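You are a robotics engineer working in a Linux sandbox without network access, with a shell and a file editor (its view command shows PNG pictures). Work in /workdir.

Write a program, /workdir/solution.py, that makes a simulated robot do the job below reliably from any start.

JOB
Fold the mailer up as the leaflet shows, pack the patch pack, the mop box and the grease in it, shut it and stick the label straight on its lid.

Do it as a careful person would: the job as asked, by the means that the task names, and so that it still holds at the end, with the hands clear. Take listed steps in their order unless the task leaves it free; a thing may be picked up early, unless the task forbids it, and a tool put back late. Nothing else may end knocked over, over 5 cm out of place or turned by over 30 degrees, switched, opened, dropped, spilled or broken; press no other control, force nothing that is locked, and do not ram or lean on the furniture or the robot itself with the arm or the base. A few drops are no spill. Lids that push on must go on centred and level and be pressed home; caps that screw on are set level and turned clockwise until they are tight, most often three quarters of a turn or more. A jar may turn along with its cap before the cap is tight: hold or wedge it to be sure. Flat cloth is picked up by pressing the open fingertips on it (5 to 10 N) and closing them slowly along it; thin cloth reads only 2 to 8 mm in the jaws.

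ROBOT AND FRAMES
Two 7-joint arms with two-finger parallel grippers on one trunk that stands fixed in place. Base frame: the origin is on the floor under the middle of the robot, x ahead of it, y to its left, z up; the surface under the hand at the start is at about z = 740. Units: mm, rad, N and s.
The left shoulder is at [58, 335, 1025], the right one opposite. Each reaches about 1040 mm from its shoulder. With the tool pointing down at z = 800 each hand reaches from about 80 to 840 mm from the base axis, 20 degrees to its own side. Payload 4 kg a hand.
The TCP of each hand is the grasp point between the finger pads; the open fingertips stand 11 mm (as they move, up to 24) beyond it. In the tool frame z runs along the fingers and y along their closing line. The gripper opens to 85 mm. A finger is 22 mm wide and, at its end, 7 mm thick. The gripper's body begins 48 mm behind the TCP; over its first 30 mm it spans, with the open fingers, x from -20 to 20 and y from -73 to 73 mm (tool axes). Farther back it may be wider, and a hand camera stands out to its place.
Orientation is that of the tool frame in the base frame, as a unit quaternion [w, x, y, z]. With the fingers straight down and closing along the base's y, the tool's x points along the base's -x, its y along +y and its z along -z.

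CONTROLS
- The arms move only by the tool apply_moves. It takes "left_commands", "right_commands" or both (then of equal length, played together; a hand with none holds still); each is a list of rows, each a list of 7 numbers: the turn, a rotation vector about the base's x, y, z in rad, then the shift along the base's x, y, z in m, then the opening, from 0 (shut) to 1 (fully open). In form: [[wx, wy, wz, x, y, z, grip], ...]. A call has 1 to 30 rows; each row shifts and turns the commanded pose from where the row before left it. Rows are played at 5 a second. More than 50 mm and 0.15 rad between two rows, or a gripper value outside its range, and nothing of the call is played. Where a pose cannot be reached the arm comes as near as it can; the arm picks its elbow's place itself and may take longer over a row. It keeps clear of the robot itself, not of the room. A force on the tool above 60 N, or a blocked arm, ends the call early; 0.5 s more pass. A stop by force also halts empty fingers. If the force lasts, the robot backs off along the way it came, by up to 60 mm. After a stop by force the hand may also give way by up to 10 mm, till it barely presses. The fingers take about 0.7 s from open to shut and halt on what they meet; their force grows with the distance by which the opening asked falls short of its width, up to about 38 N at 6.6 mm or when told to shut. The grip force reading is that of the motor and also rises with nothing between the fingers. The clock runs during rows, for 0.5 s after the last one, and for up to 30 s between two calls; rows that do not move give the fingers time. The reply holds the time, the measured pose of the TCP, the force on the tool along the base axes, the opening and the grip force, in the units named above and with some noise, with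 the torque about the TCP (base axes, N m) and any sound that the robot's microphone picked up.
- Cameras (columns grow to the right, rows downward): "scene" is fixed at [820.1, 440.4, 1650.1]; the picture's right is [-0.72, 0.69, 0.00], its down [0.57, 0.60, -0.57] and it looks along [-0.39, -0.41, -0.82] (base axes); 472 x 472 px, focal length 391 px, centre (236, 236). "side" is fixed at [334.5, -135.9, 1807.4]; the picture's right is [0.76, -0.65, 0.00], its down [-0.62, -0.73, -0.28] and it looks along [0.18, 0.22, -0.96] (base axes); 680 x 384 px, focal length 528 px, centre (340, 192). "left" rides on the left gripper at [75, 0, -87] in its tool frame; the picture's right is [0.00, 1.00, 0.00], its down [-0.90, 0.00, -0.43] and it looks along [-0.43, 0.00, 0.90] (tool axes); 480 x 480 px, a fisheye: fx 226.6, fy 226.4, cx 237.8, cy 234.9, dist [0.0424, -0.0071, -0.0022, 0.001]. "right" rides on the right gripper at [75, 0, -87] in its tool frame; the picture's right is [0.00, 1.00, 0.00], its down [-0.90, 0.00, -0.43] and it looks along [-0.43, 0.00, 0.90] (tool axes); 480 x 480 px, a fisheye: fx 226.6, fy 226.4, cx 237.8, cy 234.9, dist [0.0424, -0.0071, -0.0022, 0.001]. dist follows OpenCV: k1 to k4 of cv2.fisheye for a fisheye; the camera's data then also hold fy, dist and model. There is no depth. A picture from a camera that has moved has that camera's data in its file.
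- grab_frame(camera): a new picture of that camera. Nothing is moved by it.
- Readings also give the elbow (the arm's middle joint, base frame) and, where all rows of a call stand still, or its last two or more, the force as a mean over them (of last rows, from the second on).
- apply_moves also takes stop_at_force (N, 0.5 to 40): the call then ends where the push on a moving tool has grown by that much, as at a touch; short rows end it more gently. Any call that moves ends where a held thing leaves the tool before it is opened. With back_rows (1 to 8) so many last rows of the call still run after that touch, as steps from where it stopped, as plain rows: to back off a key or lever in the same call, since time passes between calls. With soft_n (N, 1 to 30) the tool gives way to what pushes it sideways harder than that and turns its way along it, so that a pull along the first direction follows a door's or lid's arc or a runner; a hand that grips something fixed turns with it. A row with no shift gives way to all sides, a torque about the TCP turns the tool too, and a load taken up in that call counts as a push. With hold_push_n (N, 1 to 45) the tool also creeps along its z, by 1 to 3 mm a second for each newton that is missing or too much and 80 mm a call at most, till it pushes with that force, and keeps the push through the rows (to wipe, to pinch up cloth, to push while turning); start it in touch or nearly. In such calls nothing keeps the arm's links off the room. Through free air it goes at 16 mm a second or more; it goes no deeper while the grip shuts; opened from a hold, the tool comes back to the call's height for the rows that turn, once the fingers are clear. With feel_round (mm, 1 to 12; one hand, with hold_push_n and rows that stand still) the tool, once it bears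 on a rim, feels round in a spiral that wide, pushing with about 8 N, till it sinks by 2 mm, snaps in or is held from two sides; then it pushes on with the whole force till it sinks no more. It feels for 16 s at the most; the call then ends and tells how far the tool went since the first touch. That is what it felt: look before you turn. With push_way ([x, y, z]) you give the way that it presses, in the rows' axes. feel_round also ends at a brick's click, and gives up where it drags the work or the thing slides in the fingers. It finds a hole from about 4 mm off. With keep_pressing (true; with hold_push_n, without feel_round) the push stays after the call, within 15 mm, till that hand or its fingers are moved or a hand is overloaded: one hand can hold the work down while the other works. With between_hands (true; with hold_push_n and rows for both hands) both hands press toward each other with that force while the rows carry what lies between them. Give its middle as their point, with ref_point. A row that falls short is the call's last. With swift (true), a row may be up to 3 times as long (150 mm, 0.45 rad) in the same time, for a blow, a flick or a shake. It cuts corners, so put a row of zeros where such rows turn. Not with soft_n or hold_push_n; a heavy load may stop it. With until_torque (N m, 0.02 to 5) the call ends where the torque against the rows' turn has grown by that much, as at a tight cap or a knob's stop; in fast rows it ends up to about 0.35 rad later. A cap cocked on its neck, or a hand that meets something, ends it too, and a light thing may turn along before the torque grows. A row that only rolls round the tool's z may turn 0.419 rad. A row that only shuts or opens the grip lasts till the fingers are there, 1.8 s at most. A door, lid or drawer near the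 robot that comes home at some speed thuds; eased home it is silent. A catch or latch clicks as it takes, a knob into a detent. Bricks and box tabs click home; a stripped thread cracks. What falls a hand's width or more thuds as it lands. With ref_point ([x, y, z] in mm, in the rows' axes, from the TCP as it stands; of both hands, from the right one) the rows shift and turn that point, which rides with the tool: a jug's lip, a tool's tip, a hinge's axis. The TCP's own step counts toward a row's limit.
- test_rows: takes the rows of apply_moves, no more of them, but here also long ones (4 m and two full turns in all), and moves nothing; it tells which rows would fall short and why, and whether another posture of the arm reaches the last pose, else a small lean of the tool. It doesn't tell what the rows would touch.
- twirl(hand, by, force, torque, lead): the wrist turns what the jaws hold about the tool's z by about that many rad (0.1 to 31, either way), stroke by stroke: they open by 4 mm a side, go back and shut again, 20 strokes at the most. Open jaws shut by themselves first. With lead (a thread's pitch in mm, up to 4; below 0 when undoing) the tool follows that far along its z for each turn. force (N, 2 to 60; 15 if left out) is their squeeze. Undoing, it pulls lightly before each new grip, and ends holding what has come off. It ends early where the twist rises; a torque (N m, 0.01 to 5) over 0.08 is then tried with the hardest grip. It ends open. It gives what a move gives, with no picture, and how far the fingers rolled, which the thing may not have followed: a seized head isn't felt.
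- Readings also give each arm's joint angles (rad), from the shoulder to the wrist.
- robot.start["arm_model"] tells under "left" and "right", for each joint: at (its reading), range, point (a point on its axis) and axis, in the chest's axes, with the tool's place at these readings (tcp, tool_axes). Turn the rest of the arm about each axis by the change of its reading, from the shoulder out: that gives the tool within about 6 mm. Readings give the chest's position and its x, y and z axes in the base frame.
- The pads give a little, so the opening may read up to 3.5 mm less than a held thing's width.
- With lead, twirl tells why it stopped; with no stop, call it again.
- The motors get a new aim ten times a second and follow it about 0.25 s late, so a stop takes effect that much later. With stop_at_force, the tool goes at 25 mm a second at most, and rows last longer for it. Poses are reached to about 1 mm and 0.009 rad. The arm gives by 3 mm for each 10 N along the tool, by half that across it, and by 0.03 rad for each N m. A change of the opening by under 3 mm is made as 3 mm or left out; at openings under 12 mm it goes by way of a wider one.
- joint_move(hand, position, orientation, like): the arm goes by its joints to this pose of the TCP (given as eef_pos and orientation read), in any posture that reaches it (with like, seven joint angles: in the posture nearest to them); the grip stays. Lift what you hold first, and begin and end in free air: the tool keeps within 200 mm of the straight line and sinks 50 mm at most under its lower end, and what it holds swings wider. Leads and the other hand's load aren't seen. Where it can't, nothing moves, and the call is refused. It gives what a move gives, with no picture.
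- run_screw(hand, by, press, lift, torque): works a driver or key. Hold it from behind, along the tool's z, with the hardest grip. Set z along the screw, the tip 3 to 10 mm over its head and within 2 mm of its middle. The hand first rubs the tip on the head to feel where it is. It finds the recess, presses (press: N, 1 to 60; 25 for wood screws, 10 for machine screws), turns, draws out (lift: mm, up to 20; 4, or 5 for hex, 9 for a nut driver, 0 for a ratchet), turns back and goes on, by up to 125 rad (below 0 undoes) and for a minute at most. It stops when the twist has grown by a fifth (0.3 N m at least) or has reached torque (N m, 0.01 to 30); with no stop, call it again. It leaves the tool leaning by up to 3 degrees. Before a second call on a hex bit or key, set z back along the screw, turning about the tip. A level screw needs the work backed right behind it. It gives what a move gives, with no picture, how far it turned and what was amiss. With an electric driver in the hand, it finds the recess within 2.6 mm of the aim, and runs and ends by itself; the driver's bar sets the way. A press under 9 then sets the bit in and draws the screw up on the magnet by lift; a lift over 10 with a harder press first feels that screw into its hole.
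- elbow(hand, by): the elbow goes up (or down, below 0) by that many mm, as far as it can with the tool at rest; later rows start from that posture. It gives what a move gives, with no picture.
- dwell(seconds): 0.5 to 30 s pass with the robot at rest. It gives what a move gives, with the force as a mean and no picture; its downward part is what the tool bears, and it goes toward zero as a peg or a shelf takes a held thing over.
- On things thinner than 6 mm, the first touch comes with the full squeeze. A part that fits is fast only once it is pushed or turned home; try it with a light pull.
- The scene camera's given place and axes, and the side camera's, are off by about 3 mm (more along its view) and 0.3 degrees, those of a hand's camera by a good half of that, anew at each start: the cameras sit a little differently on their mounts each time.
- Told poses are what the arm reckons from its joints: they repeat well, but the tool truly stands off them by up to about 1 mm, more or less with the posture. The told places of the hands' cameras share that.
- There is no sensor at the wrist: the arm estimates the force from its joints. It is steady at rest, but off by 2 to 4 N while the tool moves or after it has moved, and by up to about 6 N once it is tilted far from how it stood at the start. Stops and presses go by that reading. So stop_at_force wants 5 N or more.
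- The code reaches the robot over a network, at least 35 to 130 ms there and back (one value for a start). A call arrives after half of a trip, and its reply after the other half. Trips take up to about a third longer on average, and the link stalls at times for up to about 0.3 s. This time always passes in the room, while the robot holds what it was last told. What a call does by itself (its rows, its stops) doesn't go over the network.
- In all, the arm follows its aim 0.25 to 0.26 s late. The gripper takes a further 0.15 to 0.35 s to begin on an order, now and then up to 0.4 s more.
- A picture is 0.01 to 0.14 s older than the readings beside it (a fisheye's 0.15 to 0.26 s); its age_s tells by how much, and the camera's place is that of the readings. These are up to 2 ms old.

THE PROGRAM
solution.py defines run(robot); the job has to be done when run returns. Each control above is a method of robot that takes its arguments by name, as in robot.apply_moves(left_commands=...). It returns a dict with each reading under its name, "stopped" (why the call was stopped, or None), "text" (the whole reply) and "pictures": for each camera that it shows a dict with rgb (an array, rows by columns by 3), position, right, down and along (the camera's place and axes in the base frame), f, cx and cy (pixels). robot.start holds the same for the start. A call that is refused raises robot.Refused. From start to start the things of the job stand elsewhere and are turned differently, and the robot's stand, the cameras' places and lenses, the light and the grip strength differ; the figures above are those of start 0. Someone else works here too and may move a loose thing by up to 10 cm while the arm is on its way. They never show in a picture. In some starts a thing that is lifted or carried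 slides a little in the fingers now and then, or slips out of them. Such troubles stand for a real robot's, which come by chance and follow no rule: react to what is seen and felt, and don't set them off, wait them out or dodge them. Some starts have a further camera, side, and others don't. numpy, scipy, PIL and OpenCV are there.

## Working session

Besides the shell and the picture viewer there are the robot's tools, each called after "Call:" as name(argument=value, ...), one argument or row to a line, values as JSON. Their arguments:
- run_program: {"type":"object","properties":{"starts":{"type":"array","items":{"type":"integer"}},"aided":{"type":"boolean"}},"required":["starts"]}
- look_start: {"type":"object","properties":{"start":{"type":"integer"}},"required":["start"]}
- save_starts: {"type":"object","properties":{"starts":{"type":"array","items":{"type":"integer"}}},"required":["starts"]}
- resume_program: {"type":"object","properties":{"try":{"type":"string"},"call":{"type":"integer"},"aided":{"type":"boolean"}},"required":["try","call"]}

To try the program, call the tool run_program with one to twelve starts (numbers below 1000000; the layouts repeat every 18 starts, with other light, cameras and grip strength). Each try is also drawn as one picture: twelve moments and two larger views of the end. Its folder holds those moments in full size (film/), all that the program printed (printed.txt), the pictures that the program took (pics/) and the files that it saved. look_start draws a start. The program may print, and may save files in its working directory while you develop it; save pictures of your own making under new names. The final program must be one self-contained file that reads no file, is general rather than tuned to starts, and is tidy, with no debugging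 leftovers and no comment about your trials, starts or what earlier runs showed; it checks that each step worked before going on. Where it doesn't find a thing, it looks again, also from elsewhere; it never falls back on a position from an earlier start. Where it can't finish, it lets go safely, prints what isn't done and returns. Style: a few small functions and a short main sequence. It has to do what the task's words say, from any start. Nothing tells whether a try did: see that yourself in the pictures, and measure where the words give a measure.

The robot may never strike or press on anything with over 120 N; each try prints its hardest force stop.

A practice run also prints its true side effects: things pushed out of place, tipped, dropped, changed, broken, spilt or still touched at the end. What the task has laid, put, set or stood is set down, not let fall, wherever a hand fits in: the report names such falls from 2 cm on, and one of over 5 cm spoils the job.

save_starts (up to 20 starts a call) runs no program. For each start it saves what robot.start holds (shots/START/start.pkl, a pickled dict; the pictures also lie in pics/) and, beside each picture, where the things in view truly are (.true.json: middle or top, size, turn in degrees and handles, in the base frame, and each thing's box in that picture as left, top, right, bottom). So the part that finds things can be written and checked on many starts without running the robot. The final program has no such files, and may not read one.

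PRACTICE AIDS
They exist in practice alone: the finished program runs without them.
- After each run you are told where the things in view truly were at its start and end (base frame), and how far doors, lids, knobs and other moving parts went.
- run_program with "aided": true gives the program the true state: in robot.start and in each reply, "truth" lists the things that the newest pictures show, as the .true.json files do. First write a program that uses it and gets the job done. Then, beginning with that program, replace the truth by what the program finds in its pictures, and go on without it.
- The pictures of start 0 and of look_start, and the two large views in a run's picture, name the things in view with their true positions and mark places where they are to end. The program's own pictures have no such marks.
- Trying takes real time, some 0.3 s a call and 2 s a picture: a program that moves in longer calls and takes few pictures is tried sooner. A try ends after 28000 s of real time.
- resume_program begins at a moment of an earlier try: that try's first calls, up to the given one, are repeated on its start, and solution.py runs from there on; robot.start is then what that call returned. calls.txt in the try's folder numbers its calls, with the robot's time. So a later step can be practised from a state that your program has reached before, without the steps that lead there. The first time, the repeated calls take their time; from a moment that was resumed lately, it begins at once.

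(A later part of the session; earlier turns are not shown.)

```bash
cd /workdir && ls && cat mk.sh && cat src/a_motion.py
```

```text
__pycache__
mk.sh
pics
runs
shots
solution.py
src
start0
tmp
#!/bin/bash
cd /workdir; cat src/[a-z]_*.py src/dev.py "$1" > solution.py; python3 -m py_compile solution.py
import re
import numpy as np
import cv2
from scipy.spatial.transform import Rotation

HANDS = ("left", "right")
SIDE = {"left": -1, "right": 1}
OTHER = {"left": "right", "right": "left"}
X, Y, Z = np.eye(3)


def unit(v):
    v = np.asarray(v, float)
    return v / np.linalg.norm(v)


def turn(axis, degrees):
    return Rotation.from_rotvec(unit(axis) * np.radians(degrees)).as_matrix()


def axes(fingers, camera):
    """Tool axes with the fingers along one direction and the camera toward another."""
    z = unit(fingers)
    x = unit(np.asarray(camera, float) - z * np.dot(camera, z))
    return np.column_stack([x, np.cross(z, x), z])


def lean(u, v, camera):
    """Tool axes with the fingers down and the hand leaning by these degrees toward +x and +y."""
    return axes(-np.array([np.tan(np.radians(u)), np.tan(np.radians(v)), 1]), camera)


def polar(degrees):
    return np.cos(np.radians(degrees)), np.sin(np.radians(degrees))


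def sweep(first, last, step=8):
    return np.linspace(first, last, int(abs(last - first) // step) + 2)


def reach(gap):
    """How far the fingertips stand beyond the TCP at this opening."""
    return np.sqrt(57.5 ** 2 - (gap / 2 - 5.6) ** 2) - 33.2


class Pose:
    """A hand's place: the point between its fingertips, its axes and its opening."""

    def __init__(self, tip, R, gap=0.0):
        self.tip, self.R, self.gap = np.array(tip, float), np.array(R, float), float(gap)

    @property
    def tcp(self):
        return self.tip - self.R[:, 2] * reach(self.gap)

    def shifted(self, by, gap=None):
        return Pose(self.tip + by, self.R, self.gap if gap is None else gap)

    def toward(self, other, share):
        spin = Rotation.from_matrix(other.R @ self.R.T).as_rotvec()
        return Pose(self.tip + share * (other.tip - self.tip),
                    Rotation.from_rotvec(share * spin).as_matrix() @ self.R,
                    self.gap + share * (other.gap - self.gap))


def angle_between(a, b):
    return np.linalg.norm(Rotation.from_matrix(a @ b.T).as_rotvec())


class Arms:
    """Plays paths of poses and keeps track of what each hand was last told."""

    def __init__(self, robot):
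        self.robot, self.reading = robot, robot.start
        self.aim = {hand: self.measured(hand) for hand in HANDS}

    def measured(self, hand):
        w, x, y, z = self.reading[hand + "_orientation"]
        R = Rotation.from_quat([x, y, z, w]).as_matrix()
        gap = float(np.clip(self.reading[hand + "_opening"], 0, 85))
        return Pose(self.reading[hand + "_eef_pos"] + R[:, 2] * reach(gap), R, gap)

    def force(self, hand):
        return np.array(self.reading[hand + "_force"])

    def steps(self, paths, speed, spin):
        """Cuts the hands' paths, leg by leg together, into rows of one fifth of a second."""
        last = {hand: self.aim[hand] for hand in paths}
        rows = []
        for leg in range(max(map(len, paths.values()))):
            goal = {hand: path[min(leg, len(path) - 1)] for hand, path in paths.items()}
            count = max(max(np.linalg.norm(goal[h].tip - last[h].tip) / (speed / 5),
                            np.linalg.norm(goal[h].tcp - last[h].tcp) / 45,
                            angle_between(goal[h].R, last[h].R) / min(0.145, spin / 5),
                            abs(goal[h].gap - last[h].gap) / 22) for h in paths)
            count = max(1, int(np.ceil(count - 1e-6)))
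            rows += [{h: last[h].toward(goal[h], (i + 1) / count) for h in paths} for i in range(count)]
            last = goal
        return rows

    def play(self, rows, options):
        """Plays up to thirty rows in one call; returns why it ended early, or None."""
        commands = {}
        for hand in rows[0]:
            chain = [self.aim[hand]] + [row[hand] for row in rows]
            commands[hand + "_commands"] = [
                [*Rotation.from_matrix(b.R @ a.R.T).as_rotvec().tolist(),
                 *((b.tcp - a.tcp) / 1000).tolist(), float(np.clip(b.gap / 85, 0, 1))]
                for a, b in zip(chain, chain[1:])]
        self.reading = self.robot.apply_moves(**commands, **options)
        text = self.reading["text"]
        stopped = self.reading["stopped"] or (text[text.find("out of reach"):] if "out of reach" in text else None)
        for hand in rows[0]:
            self.aim[hand] = self.nearest([self.aim[hand]] + [row[hand] for row in rows], hand) if stopped else rows[-1][hand]
        if stopped and "row's line" not in text:
            for hand in HANDS:
                now = self.measured(hand)
                self.aim[hand] = Pose(now.tip, now.R, self.aim[hand].gap)
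        return stopped

    def move(self, paths, speed=200.0, spin=0.72, **options):
        """Moves along {hand: pose or list of poses}; returns why it stopped early, or None."""
        paths = {hand: [path] if isinstance(path, Pose) else list(path) for hand, path in paths.items()}
        rows = self.steps(paths, speed, spin)
        while rows:
            stopped = self.play(rows[:30], options)
            if stopped and "left the tool" in stopped:
                done = int(re.search(r"in row (\d+)", self.reading["text"]).group(1))
                rows = self.steps({hand: [row[hand] for row in rows[done - 1:]] for hand in paths}, 1.05 * speed, 1.05 * spin)
            elif stopped:
                return stopped
            else:
                rows = rows[30:]
        return None

    def nearest(self, chain, hand):
        """The pose on an interrupted path at which the hand came to rest."""
        now = self.measured(hand)
        fine = [a.toward(b, s) for a, b in zip(chain, chain[1:]) for s in np.linspace(0, 1, 41)]
        return min(fine, key=lambda p: np.linalg.norm(p.tcp - now.tcp) + 60 * angle_between(p.R, now.R))

    def touch(self, hand, by, force=6.0):
        """Moves by at most this much until the hand meets something; tells whether it did."""
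        return self.move({hand: self.aim[hand].shifted(by)}, speed=25, stop_at_force=force) is not None

    def press(self, hand, force, way=-Z):
        """Presses from where the hand is and keeps the push until the hand is moved."""
        self.play([{hand: self.aim[hand]}] * 8, dict(hold_push_n=force, push_way=list(way), keep_pressing=True))

    def release(self, hand, by=30 * Z):
        """Draws a pressing hand back and takes its place anew from the readings."""
        self.move({hand: self.aim[hand].shifted(by)})
        now = self.measured(hand)
        self.aim[hand] = Pose(now.tip, now.R, self.aim[hand].gap)

    def go_home(self, hand, upright=False):
        """Takes a hand, by its joints, to a high place before its shoulder with the elbow up."""
        s = SIDE[hand]
        R = axes(-Z, X) if upright else lean(0, -25 * s, s * Y)
        like = [-0.1, 0.3, -0.4, 1.5, 0.1, 1.3, -0.3] if upright else [0.33, 0.42, 0.6, 1.7, -0.7, 1.3, 2.1]
        self.aim[hand] = home = Pose([490, -230 * s, 980], R, self.aim[hand].gap)
        x, y, z, w = Rotation.from_matrix(R).as_quat()
        self.reading = self.robot.joint_move(hand=hand, position=home.tcp.tolist(), orientation=[w, x, y, z], like=like)

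    def wait(self, seconds=0.5):
        self.reading = self.robot.dwell(seconds=seconds)

    def look(self, camera):
        return self.robot.grab_frame(camera=camera)["pictures"][camera]


class Frame:
    """The mailer's frame: u to its right, v toward its lid, w up from the table."""

    def __init__(self, x, y, z, yaw):
        self.origin, self.yaw = np.array([x, y, z], float), float(yaw)
        self.R = turn(Z, yaw)

    def point(self, p):
        return self.origin + np.asarray(p, float) @ self.R.T

    def local(self, p):
        return (np.asarray(p, float) - self.origin) @ self.R

    def pose(self, tip, R, gap=0.0):
        return Pose(self.point(tip), self.R @ R, gap)
```

```bash
cd /workdir && cat src/d_fold.py src/e_pack.py src/f_shut.py
```

```text
# ---------------------------------------------------------------- folding the tray

def against(box, point, normal, R, gap=0.0):
    """The pose in which the fingertips just touch a plane at this point of the mailer's frame."""
    n = unit(normal)
    return box.pose(np.asarray(point) + n * (11 * abs(R[:, 0] @ n) + (gap / 2 + 7.3) * abs(R[:, 1] @ n)), R, gap)


def inward(hand, by=25):
    """Tool axes for a hand that leans to its own side with its camera toward the middle."""
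    return lean(SIDE[hand] * by, 0, -SIDE[hand] * X)


def aside(box, hand, gap=0.0):
    """A waiting place above the hand's own side of the mailer."""
    return box.pose([SIDE[hand] * 230, -30, 170], inward(hand, 20), gap)


def hold_down(arms, box, hand, u, v, R, gap, force=28):
    """Presses the blank onto the table with two fingertips."""
    spot = [against(box, [u, v, height], Z, R, gap) for height in (110, 30, 6)]
    arms.move({hand: spot[:2]})
    arms.move({hand: spot[2]}, speed=60)
    arms.press(hand, force)


def rock_blank(arms, box):
    """Creases the blank behind its floor, so that both ends can stand off the table."""
    R = axes(-Z, Y)

    def edge(angle, radius):
        cos, sin = polar(angle)
        return box.pose([50, 45.5 - radius * cos, radius * sin - 1], R, 20)

    arms.move({"right": [box.pose([50, -135, height], R, 20) for height in (120, 10)]})
    hold_down(arms, box, "left", 10, 108, inward("left", 35), 70, 20)
    arms.move({"right": [edge(0, 178), edge(0, 160)]}, speed=40)
    arms.move({"right": [edge(angle, 160) for angle in sweep(5, 60, 5)]}, speed=100)
    note('rocked')  #D
    arms.move({"right": [edge(angle, 160) for angle in (50, 40, 30)] + [edge(25, 205)]}, speed=150)
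    note('let go')  #D
    R = lean(0, -38, -X)
    arms.move({"right": [box.pose([45, -160, 60], axes(-Z, -X)), box.pose([45, -150, 20], R), box.pose([45, -98, 7], R)]})
    arms.release("left", 60 * Z)
    spot = [against(box, [0, 44, height], Z, inward("left", 35), 14) for height in (65, 45, 6)]
    arms.move({"left": spot[:2]})
    arms.move({"left": spot[2]}, speed=50)
    arms.press("left", 28)
    note('propped', 'right')  #D


def fold_front(arms, box):
    """Folds the front wall well past upright, from where it springs back to nearly upright."""
    def push(angle):
        cos, sin = polar(angle)
        R = lean(0, np.interp(angle, [60, 150], [-38, -20]), -X)
        n = np.array([0, -sin, -cos])
        return against(box, np.array([45, -56.5 - 45 * cos, 1.4 + 45 * sin]) + 1.4 * n, n, R)

    arms.move({"right": [push(angle) for angle in sweep(25, 144)]}, speed=120)
    arms.wait(8)
    note('front over', 'left')  #D
    arms.move({"right": [push(angle) for angle in sweep(144, 60)] + [push(60).shifted(130 * Z)]})
    arms.release("left", 100 * Z)
    note('front done', 'left')  #D


def behind_lid(box, angle, out=0):
    """The pose of a left finger behind the lid; once that lies forward, on the back wall itself."""
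    cos, sin = polar(angle)
    n = np.array([0, sin, -cos])
    u = np.interp(angle, [100, 125], [-116, -40]) - out
    radius = np.interp(angle, [118, 136], [120, 50])
    R = lean(np.interp(angle, [70, 105], [-45, -35]), np.interp(angle, [30, 90, 115, 140], [0, 30, 30, 10]), X)
    return against(box, np.array([u, 56.5 + radius * cos, 1.4 + radius * sin]) + 1.4 * n, n, R)


def swing_lid(arms, box, first, last, seconds):
    """Swings the back wall and lid forward, holds them there and lets them spring back."""
    start = behind_lid(box, first, 55)
    arms.move({"left": [start.shifted(100 * Z), start, behind_lid(box, first)]})
    arms.move({"left": [behind_lid(box, angle) for angle in sweep(first, last, 6)]}, speed=160)
    arms.wait(seconds)
    note(f'back at {last}', 'left scene')  #D
    rest = 0.6 * last - 14
    arms.move({"left": [behind_lid(box, angle) for angle in sweep(last, rest, 6)] + [behind_lid(box, rest, 60)]})
    note('back let go', 'left')  #D


def fold_back(arms, box):
    hold_down(arms, box, "right", -30, -4, lean(30, 0, X), 30)
    swing_lid(arms, box, 9, 84, 2)
    arms.release("right", 100 * Z)
    box = locate()
    hold_down(arms, box, "right", 195, 0, lean(8, 0, X), 75, 30)
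    swing_lid(arms, box, 22, 156, 8)
    arms.release("right", 100 * Z)
    arms.move({"left": aside(box, "left")})


def nudge_back(arms, box):
    """Sets the back wall upright once more, so that its ears lie low."""
    start = behind_lid(box, 62, 55)
    arms.move({"left": [aside(box, "left"), start] + [behind_lid(box, angle) for angle in sweep(62, 98)]})
    note('nudged', 'left')  #D
    arms.move({"left": [behind_lid(box, 70), behind_lid(box, 70, 55), aside(box, "left")]})
    note('nudge done', 'left')  #D


def wall_grip(box, hand, gap, height=25):
    """The pose of a hand round the front wall, on its own side of the middle."""
    tilt = turn(X, 3)
    return box.pose([0, -56.5, 0] + tilt @ [SIDE[hand] * 18, 0, height], tilt @ inward(hand, 40), gap)


def take_wall(arms, box, hand):
    arms.move({hand: [wall_grip(box, hand, 44, 120), wall_grip(box, hand, 44)]})
    arms.move({hand: [wall_grip(box, hand, 0)]}, speed=100)
    arms.wait()


def leave_wall(arms, box, hand):
    arms.move({hand: [wall_grip(box, hand, 0), wall_grip(box, hand, 30)]})
    arms.wait()
    arms.move({hand: [wall_grip(box, hand, 30, 120), aside(box, hand)]})


def fold_flap(arms, box, hand, hinge, end, radius, last):
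    """Turns an ear or wing in about its upright hinge; end is -1 at the front, 1 at the back."""
    s = SIDE[hand]

    def push(angle, off=0.0):
        cos, sin = polar(angle)
        swing = turn(Z, -s * end * np.interp(angle, [30, 150], [0, 35]) * (end > 0))
        n = np.array([s * sin, end * cos, 0])
        return against(box, hinge + radius * np.array([s * cos, -end * sin, 0]) + (1.4 + off) * n, n, swing @ inward(hand, 45))

    start = push(0, 20)
    arms.move({hand: [start.shifted(box.R @ [s * 45, 0, 45]), start] + [push(angle) for angle in sweep(0, last, 12)]}, speed=150)
    arms.wait(3)
    note(f'flap {hand} {end} over', hand)  #D
    arms.move({hand: [push(angle) for angle in sweep(last, 80, 15)] + [push(80).shifted(box.R @ [s * 70, 0, 20])]})
    note(f'flap {hand} {end} rest', hand)  #D


def fold_ears(arms, box, hand):
    s = SIDE[hand]
    arms.move({OTHER[hand]: wall_grip(box, OTHER[hand], 0, 20), hand: box.pose([s * 200, 40, 110], inward(hand, 45))})
    fold_flap(arms, box, hand, np.array([s * 95, 61.5, 30]), 1, 38, 158)
    fold_flap(arms, box, hand, np.array([s * 95, -58.3, 36]), -1, 38, 152)
    arms.move({hand: aside(box, hand)})


def tipped(box, hand, degrees):
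    """The mailer's frame with the hand's side raised, resting on the opposite edge of its floor."""
    s = SIDE[hand]
    frame, edge = Frame(*box.origin, box.yaw), np.array([-s * 98.3, 0, 0])
    frame.R = box.R @ turn(Y, -s * degrees)
    frame.origin = box.point(edge) - frame.R @ edge
    return frame


def roll_side(arms, box, hand):
    """Raises an outer wall and rolls its inner wall over the ears until the tabs take."""
    s, holder = SIDE[hand], OTHER[hand]

    def lift(angle, v=-48):
        cos, sin = polar(angle)
        tip = [s * (109 + 70 * cos), v, 1.4 + 70 * sin - np.interp(angle, [32, 60, 90], [26, 19, 5])]
        return box.pose(tip, lean(s * 30, -35, Y))

    def roll(angle):
        cos, sin = polar(angle)
        out = np.interp(angle, [0, 45, 105, 172], [30, 35, 35, 0])
        R = lean(s * out, np.interp(angle, [0, 60], [-35, -22]), Y)
        radius = np.interp(angle, [120, 155, 180], [40, 49, 47])
        u = np.interp(angle, [60, 120], [98.3, 91.5]) - radius * sin + np.interp(angle, [0, 90, 180], [12, 6, 1.4]) * cos
        w = 59.5 + radius * cos + np.interp(angle, [0, 90, 180], [0, 4, 0])
        gap = max(0.0, (101 - u) / polar(out)[0])
        return box.pose([s * (u + gap / 2 * polar(out)[0]), np.interp(angle, [0, 45, 150], [-48, -30, -10]), w - gap / 2 * polar(out)[1]], R, gap)

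    under = lift(32, -85)
    arms.move({holder: wall_grip(tipped(box, hand, 10), holder, 0, 23), hand: [under.shifted(90 * Z), under]})
    arms.move({hand: lift(32)}, speed=80)
    arms.move({holder: wall_grip(box, holder, 0, 19)}, speed=40)
    arms.move({hand: [lift(angle) for angle in sweep(32, 90)] + [roll(angle) for angle in sweep(0, 180)]}, speed=110)
    arms.move({hand: roll(180).shifted(0, gap=0)})
    arms.wait()
    note('squeezed', hand)  #D
    top = box.pose([s * 93, 4, 71], lean(0, -22, Y))
    arms.move({hand: [roll(180).shifted(0, gap=26)] * 2 + [top.shifted(10 * Z, gap=26)] + [top.shifted(10 * Z)] * 3 + [top]})
    arms.press(hand, 32)
    note('pressed', hand)  #D
    arms.release(hand, 40 * Z)
    arms.move({hand: aside(box, hand)})


# ---------------------------------------------------------------- packing

def item_grip(place, gap, height=0.0, across=0.0):
    """The pose of a hand round an item that lies in this frame, its long side along v."""
    return place.pose([across, -16, 8 + height], lean(0, -18, Y), gap)


def pick(arms, hand, place, width):
    gap = min(85, width + 30)
    arms.move({hand: item_grip(place, gap, 45)})
    arms.move({hand: item_grip(place, gap)}, speed=100)
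    arms.move({hand: [item_grip(place, width)] * 2 + [item_grip(place, width - 8)] * 4})
    note('gripped')  #D
    arms.move({hand: item_grip(place, width - 8, 40)}, speed=120)


def put(arms, box, hand, width, u, shove):
    """Sets the held item on the floor at u and shoves it outward, where the hand has no room."""
    place = Frame(*box.point([u, 3, 3]), box.yaw)
    arms.move({hand: [item_grip(place, width - 8, height, SIDE[hand] * out - u).shifted(box.R @ [0, v, 0])
                      for out, v, height in ((230, -35, 40), (150, -35, 80), (SIDE[hand] * u, -20, 80), (SIDE[hand] * u, 0, 64))]})
    arms.move({hand: item_grip(place, width - 8)}, speed=60)
    note('set down', hand)  #D
    arms.move({hand: [item_grip(place, width + 5)] * 4})
    arms.move({hand: item_grip(place, width + 5, 30)}, speed=80)
    if shove:
        start, end = np.sign(shove) * (-width / 2 - 17), np.sign(shove) * (-width / 2 - 12) + shove
        arms.move({hand: [item_grip(place, 0, 30, start)] * 3})
        arms.move({hand: [item_grip(place, 0, 1, start), item_grip(place, 0, 1, end), item_grip(place, 0, 1, end - np.sign(shove) * 4)]}, speed=50)
    arms.move({hand: arms.aim[hand].shifted(110 * Z)})
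    note('put', hand)  #D


# ---------------------------------------------------------------- shutting

def lid_frame(box, degrees):
    """A frame on the lid's hinge: w runs up the lid and v out of its back; 90 degrees is shut."""
    frame = Frame(*box.point([0, 57, 59.5]), box.yaw)
    frame.R = box.R @ turn(X, degrees)
    return frame


def fold_tuck(arms, box):
    """Takes the tuck flap by its left end and turns it down."""
    way = unit([-1, 0, 0.1])

    def grip(angle, gap, out=0):
        frame = lid_frame(box, -3 - angle / 13)
        frame.origin, frame.R = frame.point([0, 0, 109.7]), frame.R @ turn(X, angle)
        return frame.pose([-56, 0, 34] + out * way, axes(-way, -Z), gap)

    beside = box.pose([-170, 50, 225], axes(-way, Y), 56)
    arms.move({"left": [beside, grip(0, 56, 80), grip(0, 56)]})
    arms.move({"left": [grip(0, 0)] * 3}, speed=100)
    note('tuck gripped', 'right')  #D
    arms.move({"left": [grip(angle, 0) for angle in sweep(0, 126)]})
    arms.wait(3)
    note('tuck over', 'right')  #D
    arms.move({"left": [grip(angle, 0) for angle in sweep(126, 70)] + [grip(70, 30)] * 3 + [grip(70, 30, 80)]})
    note('tuck rest', 'right')  #D
    arms.move({"left": aside(box, "left")})


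def fold_wing(arms, box, hand):
    s = SIDE[hand]
    arms.move({OTHER[hand]: wall_grip(box, OTHER[hand], 0, 20), hand: box.pose([s * 215, 50, 180], inward(hand, 45))})
    fold_flap(arms, box, hand, np.array([s * 87, 61, 111]), 1, 38, 168)
    arms.move({hand: aside(box, hand)})


def hold_side(arms, box, hand):
    """Holds the tray down by the top of a side wall, clear of the lid's way."""
    s = SIDE[hand]
    spots = [box.pose([s * u, 0, height], lean(s * 24, 0, s * X), 45) for u, height in ((170, 130), (112, 85), (103.5, 65))]
    arms.move({hand: [box.pose([s * 200, -30, 170], lean(s * 14, 0, Y), 45)] + spots})
    arms.press(hand, 30)


def shut_lid(arms, box, hand):
    """Brings the lid down with one finger while the other guides the tuck flap in behind the front wall."""
    s = SIDE[hand]

    def over(angle, gap=85, tilt=12, tuck=None, out=0):
        lid = lid_frame(Frame(0, 0, 0, 0), angle)
        rear = lid.point([s * 50, 1.4 + out, 67])
        if tuck:
            span = lid.point([s * 50, 0, 109.7] + turn(X, tuck) @ [0, 1.4, 36]) - rear
            gap, tilt = np.linalg.norm(span), np.degrees(np.arctan2(span[2], -span[1]))
        R = turn(X, -tilt) @ lean(s * 22, 0, s * X)
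        return box.pose(rear + turn(X, -tilt) @ [0, -gap / 2, 2], R, gap)

    start = over(-6, out=10)
    arms.move({hand: [box.pose([s * 130, 0, 240], lean(s * 20, 0, Y), 85), start.shifted(90 * Z), start]})
    arms.move({hand: [over(angle) for angle in sweep(-6, 52)] + [over(52, tilt=20)]}, speed=120)
    note('lid 52', hand)  #D
    arms.move({hand: [over(52, tuck=angle) for angle in sweep(50, 120)]}, speed=60)
    note('narrowed', hand)  #D
    arms.move({hand: [over(angle, tuck=120) for angle in sweep(52, 70, 4)]}, speed=50)
    note('lid 72', hand)  #D
    arms.move({hand: [over(73, 60, -12), over(74, 85, 0)]}, speed=60)
    note('opened', hand)  #D
    arms.move({hand: [over(angle, tilt=5) for angle in sweep(76, 88, 4)]}, speed=50)
    note('lid 88', hand)  #D
    arms.press(hand, 20)
    note('lid pressed', hand)  #D
    arms.release(hand, 60 * Z)
    note('lid free', hand)  #D
```

```bash
cd /workdir && cat src/dev.py tmp/m.py && cat tmp/geo.py && cat tmp/fake.py && ls tmp runs* 2>/dev/null | head -120
```

```text
# ---- development aids
import pickle, os, re
np.set_printoptions(precision=1,suppress=True,linewidth=200)
SHORT={'mailer front wall':'F','mailer back wall':'B','mailer lid':'lid','mailer tuck flap':'tuck'}
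for s,c in(('left','l'),('right','r')):
    for n,k in(('front ear','FE'),('back ear','BE'),('outer wall','O'),('wall top','T'),('inner wall','I'),('lid wing','W')): SHORT[f'mailer {s} {n}']=c+k
class Spy:
    def __init__(s,robot,n0=0): s._r=robot; s.n=n0; s.start=robot.start; s.Refused=robot.Refused; s.truth={}; s.note(robot.start); s.seen={}; s.log=[]
    def note(s,r):
        s.seen={t['name']:t for t in r.get('truth',[])}; s.truth.update(s.seen)
    def __getattr__(s,name):
        f=getattr(s._r,name)
        def call(**kw):
            r=f(**kw); s.n+=1; s.note(r)
            if 'left_eef_pos' in r: s.log.append((s.n,name,{k:v for k,v in r.items() if k not in('pictures','text')}))
            for line in r['text'].split('\n'):
                if not re.match(r'(time|left_|right_|chest |taken|(left|right) joints allow|stops so far)',line) and name!='test_rows': print(f'   [{s.n}] '+line.replace('the force on the tool changed by as much as was asked; the commanded pose now lies on the row\'s line, as far along as the tool got','touch')[:170])
            return r
        return call
def state(A,tag,cam=None,M=None,hands=HANDS):
    S=A.robot
    if cam: 
        seen={}
        for c in cam.split(): S.grab_frame(camera=c); seen.update(S.seen)
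        S.seen=seen
    t=S.seen; m=t.get('mailer')
    s=f'[{S.n}] {tag}: '
    if m: s+=f"M{V(M.local(m['centre']) if M else m['centre'],0)} {m['yaw']-(M.yaw if M else 0):.0f} t{m['tilt']} | "
    s+=' '.join(f"{SHORT[n]}={t[n]['now']:.0f}" for n in SHORT if n in t and abs(t[n]['now'])>.5)
    for h in hands:
        p=A.measured(h); d=p.tip-A.aim[h].tip
        if M is not None: s+=f' |{h[0]} {V(M.local(p.tip),0)} d{V(d@M.R,0)} f{V(A.force(h)@M.R,0)}'
    print(s)
def true_frame(S):
    m=S.truth['mailer']; return Frame(m['centre'][0],m['centre'][1],740,m['yaw'])
def V(v,n=1): return '('+','.join(f'{x:.{n}f}' for x in v)+')'
def run(robot):
    S=Spy(robot)
    try: main(S)
    finally: pickle.dump(S.log,open('log.pkl','wb'))
FROM,TO,N0=9,9,188
def main(S):
    global note, locate
    S.n=N0; A=Arms(S); F=[None]
    def locate():
        S.grab_frame(camera='left'); F[0]=true_frame(S); return F[0]
    def note(tag,cam=None):
        state(A,tag,cam,F[0])
        if tag in('squeezed','gripped','tuck gripped'): print('      gaps',[(A.reading[h+'_opening'],A.reading[h+'_grasp_force']) for h in HANDS])
        if tag in('put','set down'): print('      ',[(n[:3],V(F[0].local(S.truth[n]['centre']),0),S.truth[n]['yaw']) for n in('patch pack','mop box','grease') if n in S.seen])
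    def home(*hs):
        for h in hs or HANDS: A.go_home(h)
    def carry(h,x,y):
        F[0]=Frame(x,y,740,-90); A.move({h:wall_grip(F[0],h,0,26)},speed=80); return F[0]
    def s0():
        home('left'); A.go_home('right',True); rock_blank(A,locate()); fold_front(A,locate()); home()
    def s1(): A.go_home('right',True); fold_back(A,locate()); home(); note('walls','left right')
    def s2():
        take_wall(A,locate(),'left'); w=carry('left',545,65); fold_ears(A,w,'right'); leave_wall(A,w,'left'); home()
    def s3():
        take_wall(A,locate(),'right'); w=carry('right',545,65); fold_ears(A,w,'left'); nudge_back(A,w)
    def s4():
        if N0==102: A.aim['right']=wall_grip(Frame(545,65,740,-90),'right',0,20)
        w=carry('right',580,50); roll_side(A,w,'left'); leave_wall(A,w,'right'); home()
    def s5():
        take_wall(A,locate(),'left'); w=carry('left',580,115); roll_side(A,w,'right'); w=carry('left',580,65); leave_wall(A,w,'left'); home()
    def s6():
        for n,h,wd,u,sh in(('patch pack','left',50,-27,-24),('mop box','left',40,32,24),('grease','right',28,5,0)):
            def where():
                S.grab_frame(camera=h); t=S.truth[n]; c=20*SIDE[h]; return Frame(*t['centre'][:2],740,(t['yaw']-c+90)%180-90+c-90)
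            w=locate(); p=where()
            for _ in range(4):
                A.move({h:[item_grip(p,80,130),item_grip(p,80,60)]}); A.wait(1); q=where(); d=np.linalg.norm(q.origin-p.origin); p=q
                if d<3: break
            pick(A,h,p,wd); put(A,w,h,wd,u,sh); A.move({h:aside(w,h)}); home(h)
    def s7():
        take_wall(A,locate(),'right'); w=carry('right',545,0); fold_tuck(A,w); fold_wing(A,w,'left'); leave_wall(A,w,'right'); home()
    def s8():
        take_wall(A,locate(),'left'); w=carry('left',545,65); fold_wing(A,w,'right'); leave_wall(A,w,'left'); home()
    def s9():
        w=locate(); hold_side(A,w,'left'); shut_lid(A,w,'right'); A.release('left',60*Z); home(); A.wait(5); note('end','left right')
    if N0==10: home()

    for i,f in enumerate((s0,s1,s2,s3,s4,s5,s6,s7,s8,s9)):
        if FROM<=i<=TO: print(f'=== stage {i} from call {S.n}'); f()
import numpy as np, cv2, pickle, json
def project(pic,P):
    P=np.asarray(P,float); d=P-np.asarray(pic['position'])
    x=d@np.asarray(pic['right']); y=d@np.asarray(pic['down']); z=d@np.asarray(pic['along'])
    if 'dist' in pic:
        r=np.hypot(x,y)+1e-9; th=np.arctan2(r,z); k=pic['dist']
        td=th*(1+k[0]*th**2+k[1]*th**4+k[2]*th**6+k[3]*th**8)
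        return np.stack([pic['cx']+pic['f']*td*x/r,pic['cy']+pic['fy']*td*y/r],-1)
    return np.stack([pic['cx']+pic['f']*x/z,pic['cy']+pic['f']*y/z],-1)
def ortho(pic,x0,x1,y0,y1,z,s=1.0):
    xs=np.arange(x1,x0,-1/s); ys=np.arange(y1,y0,-1/s)
    X,Y=np.meshgrid(xs,ys,indexing='ij')
    uv=project(pic,np.stack([X,Y,np.full_like(X,z)],-1)).astype(np.float32)
    return cv2.remap(pic['rgb'],uv[...,0],uv[...,1],cv2.INTER_CUBIC)
def load(i): return pickle.load(open(f'/workdir/shots/{i}/start.pkl','rb'))
def loadpic(path):
    d=json.load(open(path[:-4]+'.json')); d['rgb']=cv2.imread(path)[...,::-1].copy(); return d
def ray(pic,uv):
    uv=np.asarray(uv,float)
    x=(uv[...,0]-pic['cx'])/pic['f']; y=(uv[...,1]-pic['cy'])/pic.get('fy',pic['f'])
    if 'dist' in pic:
        td=np.hypot(x,y)+1e-9; th=td.copy(); k=pic['dist']
        for _ in range(10): th=td/(1+k[0]*th**2+k[1]*th**4+k[2]*th**6+k[3]*th**8)
        d=np.stack([np.sin(th)*x/td,np.sin(th)*y/td,np.cos(th)],-1)
    else: d=np.stack([x,y,np.ones_like(x)],-1)
    d=d@np.array([pic['right'],pic['down'],pic['along']]); return d/np.linalg.norm(d,axis=-1,keepdims=True)
def tri(obs):
    A=np.zeros((3,3)); b=np.zeros(3)
    for pic,uv in obs:
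        d=ray(pic,uv); M=np.eye(3)-np.outer(d,d); A+=M; b+=M@np.array(pic['position'])
    return np.linalg.solve(A,b)
def plane(pic,o,u,v,nu,nv,s):
    U,V=np.meshgrid(np.arange(0,nu,1/s),np.arange(0,nv,1/s))
    uv=project(pic,np.asarray(o)+U[...,None]*np.asarray(u)+V[...,None]*np.asarray(v)).astype(np.float32)
    return cv2.remap(pic['rgb'],uv[...,0],uv[...,1],cv2.INTER_CUBIC)
"dry run: a robot with arms but no physics"
import sys,json,glob; sys.path.insert(0,'/workdir/tmp')
from arm import *
RANGE=np.array(MODEL['left']['range'])
def track(h,q,tcp,R,prev):
    for s in (.25,.5,.75,1):
        p=prev[0]+s*(tcp-prev[0]); Rs=Rot.from_rotvec(s*Rot.from_matrix(R@prev[1].T).as_rotvec()).as_matrix()@prev[1]
        for _ in range(25):
            a,b,pts,ax=fk(h,q); e=np.r_[(p-a)/1000,.3*Rot.from_matrix(Rs@b.T).as_rotvec()]
            if np.abs(e).max()<1e-4: break
            J=np.vstack([np.cross(ax,a-pts).T/1000,.3*ax.T]); free=np.ones(7)
            for _ in range(3):
                Jf=J*free; dq=Jf.T@np.linalg.solve(Jf@Jf.T+1e-5*np.eye(6),e); dq*=min(1,.2/(np.abs(dq).max()+1e-9))
                bad=(q+dq<RANGE[:,0])|(q+dq>RANGE[:,1])
                if not bad.any(): break
                free[bad]=0
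            q=np.clip(q+dq,RANGE[:,0],RANGE[:,1])
    return q,np.abs(e).max()*1000
def boxdist(hl,hr):
    P=[]
    for tcp,R,gap in (hl,hr):
        g=np.array([[i,j,k] for i in(-1,0,1) for j in(-1,0,1) for k in(-1,0,1)])
        P.append([(tcp+R@c,R@r,hf,tcp+(c+(g*hf)@r.T)@R.T) for n,(c,r,hf) in hand_boxes(gap).items() if n!='wrist'])
    best=1e9
    for a,b in ((0,1),(1,0)):
        pts=np.vstack([x[3] for x in P[a]])
        for c,r,hf,_ in P[b]: best=min(best,np.linalg.norm(np.maximum(np.abs((pts-c)@r)-hf,0),axis=1).min())
    return best
class Fake:
    class Refused(Exception): pass
    def __init__(s,start,mailer=None,quiet=False):
        d=pickle.load(open(f'/workdir/shots/{start}/start.pkl','rb')); s.n=0; s.quiet=quiet
        s.q={h:np.array(d[h+'_joint angles']) for h in HANDS}; s.gap={h:85. for h in HANDS}
        s.cmd={h:fk(h,s.q[h])[:2] for h in HANDS}; T={}
        for f in glob.glob(f'/workdir/shots/{start}/pics/*.true.json'):
            for t in json.load(open(f))['things']: T[t['name']]=t
        if mailer: T['mailer'].update(centre=[*mailer[:2],741],yaw=mailer[2])
        s.T=list(T.values()); s.start=dict(d,**s.read()); s.pics=d['pictures']; s.hist=[]
    def read(s,text=''):
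        r={'stopped':None,'text':'time'+text,'truth':s.T,'time':0}
        for h in HANDS:
            p,R,pts,_=fk(h,s.q[h]); x,y,z,w=Rot.from_matrix(R).as_quat()
            r.update({h+'_eef_pos':p,h+'_orientation':[w,x,y,z],h+'_opening':s.gap[h],h+'_force':[0,0,0],h+'_joint angles':s.q[h].copy(),h+'_elbow':pts[3],h+'_grasp_force':0})
        return r
    def apply_moves(s,**kw):
        s.n+=1; rows={h:kw[h+'_commands'] for h in HANDS if h+'_commands' in kw}; W={}
        def worst(k,v):
            if k not in W or v<W[k]: W[k]=v
        for i in range(len(next(iter(rows.values())))):
            for h,r in rows.items():
                r=r[i]; p,R=s.cmd[h]; assert np.linalg.norm(r[:3])<=.1501 and np.linalg.norm(r[3:6])<=.0501
                s.cmd[h]=(p+1000*np.array(r[3:6]),Rot.from_rotvec(r[:3]).as_matrix()@R); s.gap[h]=85*r[6]
                old=s.q[h]; s.q[h],err=track(h,old,*s.cmd[h],(p,R)); q=s.q[h]; pts=fk(h,q)[2]
                worst(h[0]+'SHORT',-err); m=np.minimum(q-RANGE[:,0],RANGE[:,1]-q); worst(h[0]+'lim',(round(m.min(),2),int(m.argmin())+1)); worst(h[0]+'jump',-np.abs(q-old).max())
                worst(h[0]+'j6',abs(q[5])); worst(h[0]+'Ez',pts[3][2])
                if h=='right': worst('wall',min(pts[3][1],pts[5][1]))
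                worst(h[0]+'low',min((s.cmd[h][0]+corners(b)@s.cmd[h][1].T)[:,2].min() for n,b in hand_boxes(s.gap[h]).items() if n[:3] not in('pad','hee'))-740)
            worst('arms',armdist(s.q['left'],s.q['right'])[0])
            if W['arms']<260: worst('hands',boxdist(*[(*s.cmd[h],s.gap[h]) for h in HANDS]))
            s.hist.append((s.n,{h:(*s.cmd[h],s.gap[h]) for h in HANDS}))
        out=[]
        for k,v in W.items():
            bad={'SHORT':lambda:v<-1,'lim':lambda:v[0]<.15,'jump':lambda:v<-.45,'j6':lambda:v<.15,'Ez':lambda:v<1000,'low':lambda:v<6}.get(k[1:]) or {'wall':lambda:v<-400,'arms':lambda:v<150,'hands':lambda:v<25}[k]
            if bad(): out.append(f'{k}={v if k[1:]=="lim" else round(float(v),2)}')
        if out or not s.quiet: print(f'  <{s.n}>',' | '.join(f"{h[0]} {np.round(s.q[h],1)} sw{swivel(h,fk(h,s.q[h])[2]):.0f}" for h in rows),*out)
        return s.read()
    def joint_move(s,hand,position,orientation,like):
        s.n+=1; w,x,y,z=orientation; R=Rot.from_quat([x,y,z,w]).as_matrix(); p=np.array(position,float)
        s.q[hand],err=track(hand,np.array(like,float),p,R,fk(hand,like)[:2]); s.cmd[hand]=(p,R); return s.read()
    def dwell(s,seconds): s.n+=1; return s.read()
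    def grab_frame(s,camera): s.n+=1; return {'pictures':s.pics,'truth':s.T,'text':'time'}
if __name__=='__main__':
    import os; src=open('/workdir/solution.py').read(); os.chdir('/workdir/tmp'); G={}; exec(src,G)
    G['state']=lambda *a,**k:print('--',a[1]) if '-q' not in sys.argv else None
    a=[x for x in sys.argv[1:] if x!='-q']
    F=Fake(int(a[0]),[float(x) for x in a[1:4]] or None,'-q' in sys.argv); G['run'](F); pickle.dump(F.hist,open('hist.pkl','wb'))
runs:
002_start0
003_start0
004_start2
005_start2
006_start2
007_start2
008_start2
009_start2
010_start5
011_start5
012_start11
013_start2
014_start2
015_start2
016_start5
017_start9
018_start2
019_start2
020_start9
021_start9
022_start9
023_start7
024_start7
025_start7
026_start7
027_start7
028_start7
029_start7
030_start7
031_start7
032_start7

tmp:
a.png
arm.py
b.png
c1.py
c2.py
c3.py
c4.py
c5.py
c6.py
c7.py
chk.py
e1.py
fake.py
g.py
geo.py
hand.py
hist.pkl
lib0.py
log.pkl
m.py
m_left0.png
m_left1.png
m_right0.png
m_right1.png
m_scene0.png
m_scene1.png
m_side0.png
m_side1.png
mm.py
mont.py
o.py
o0.png
o1.png
post.py
tr.py
v.py
```

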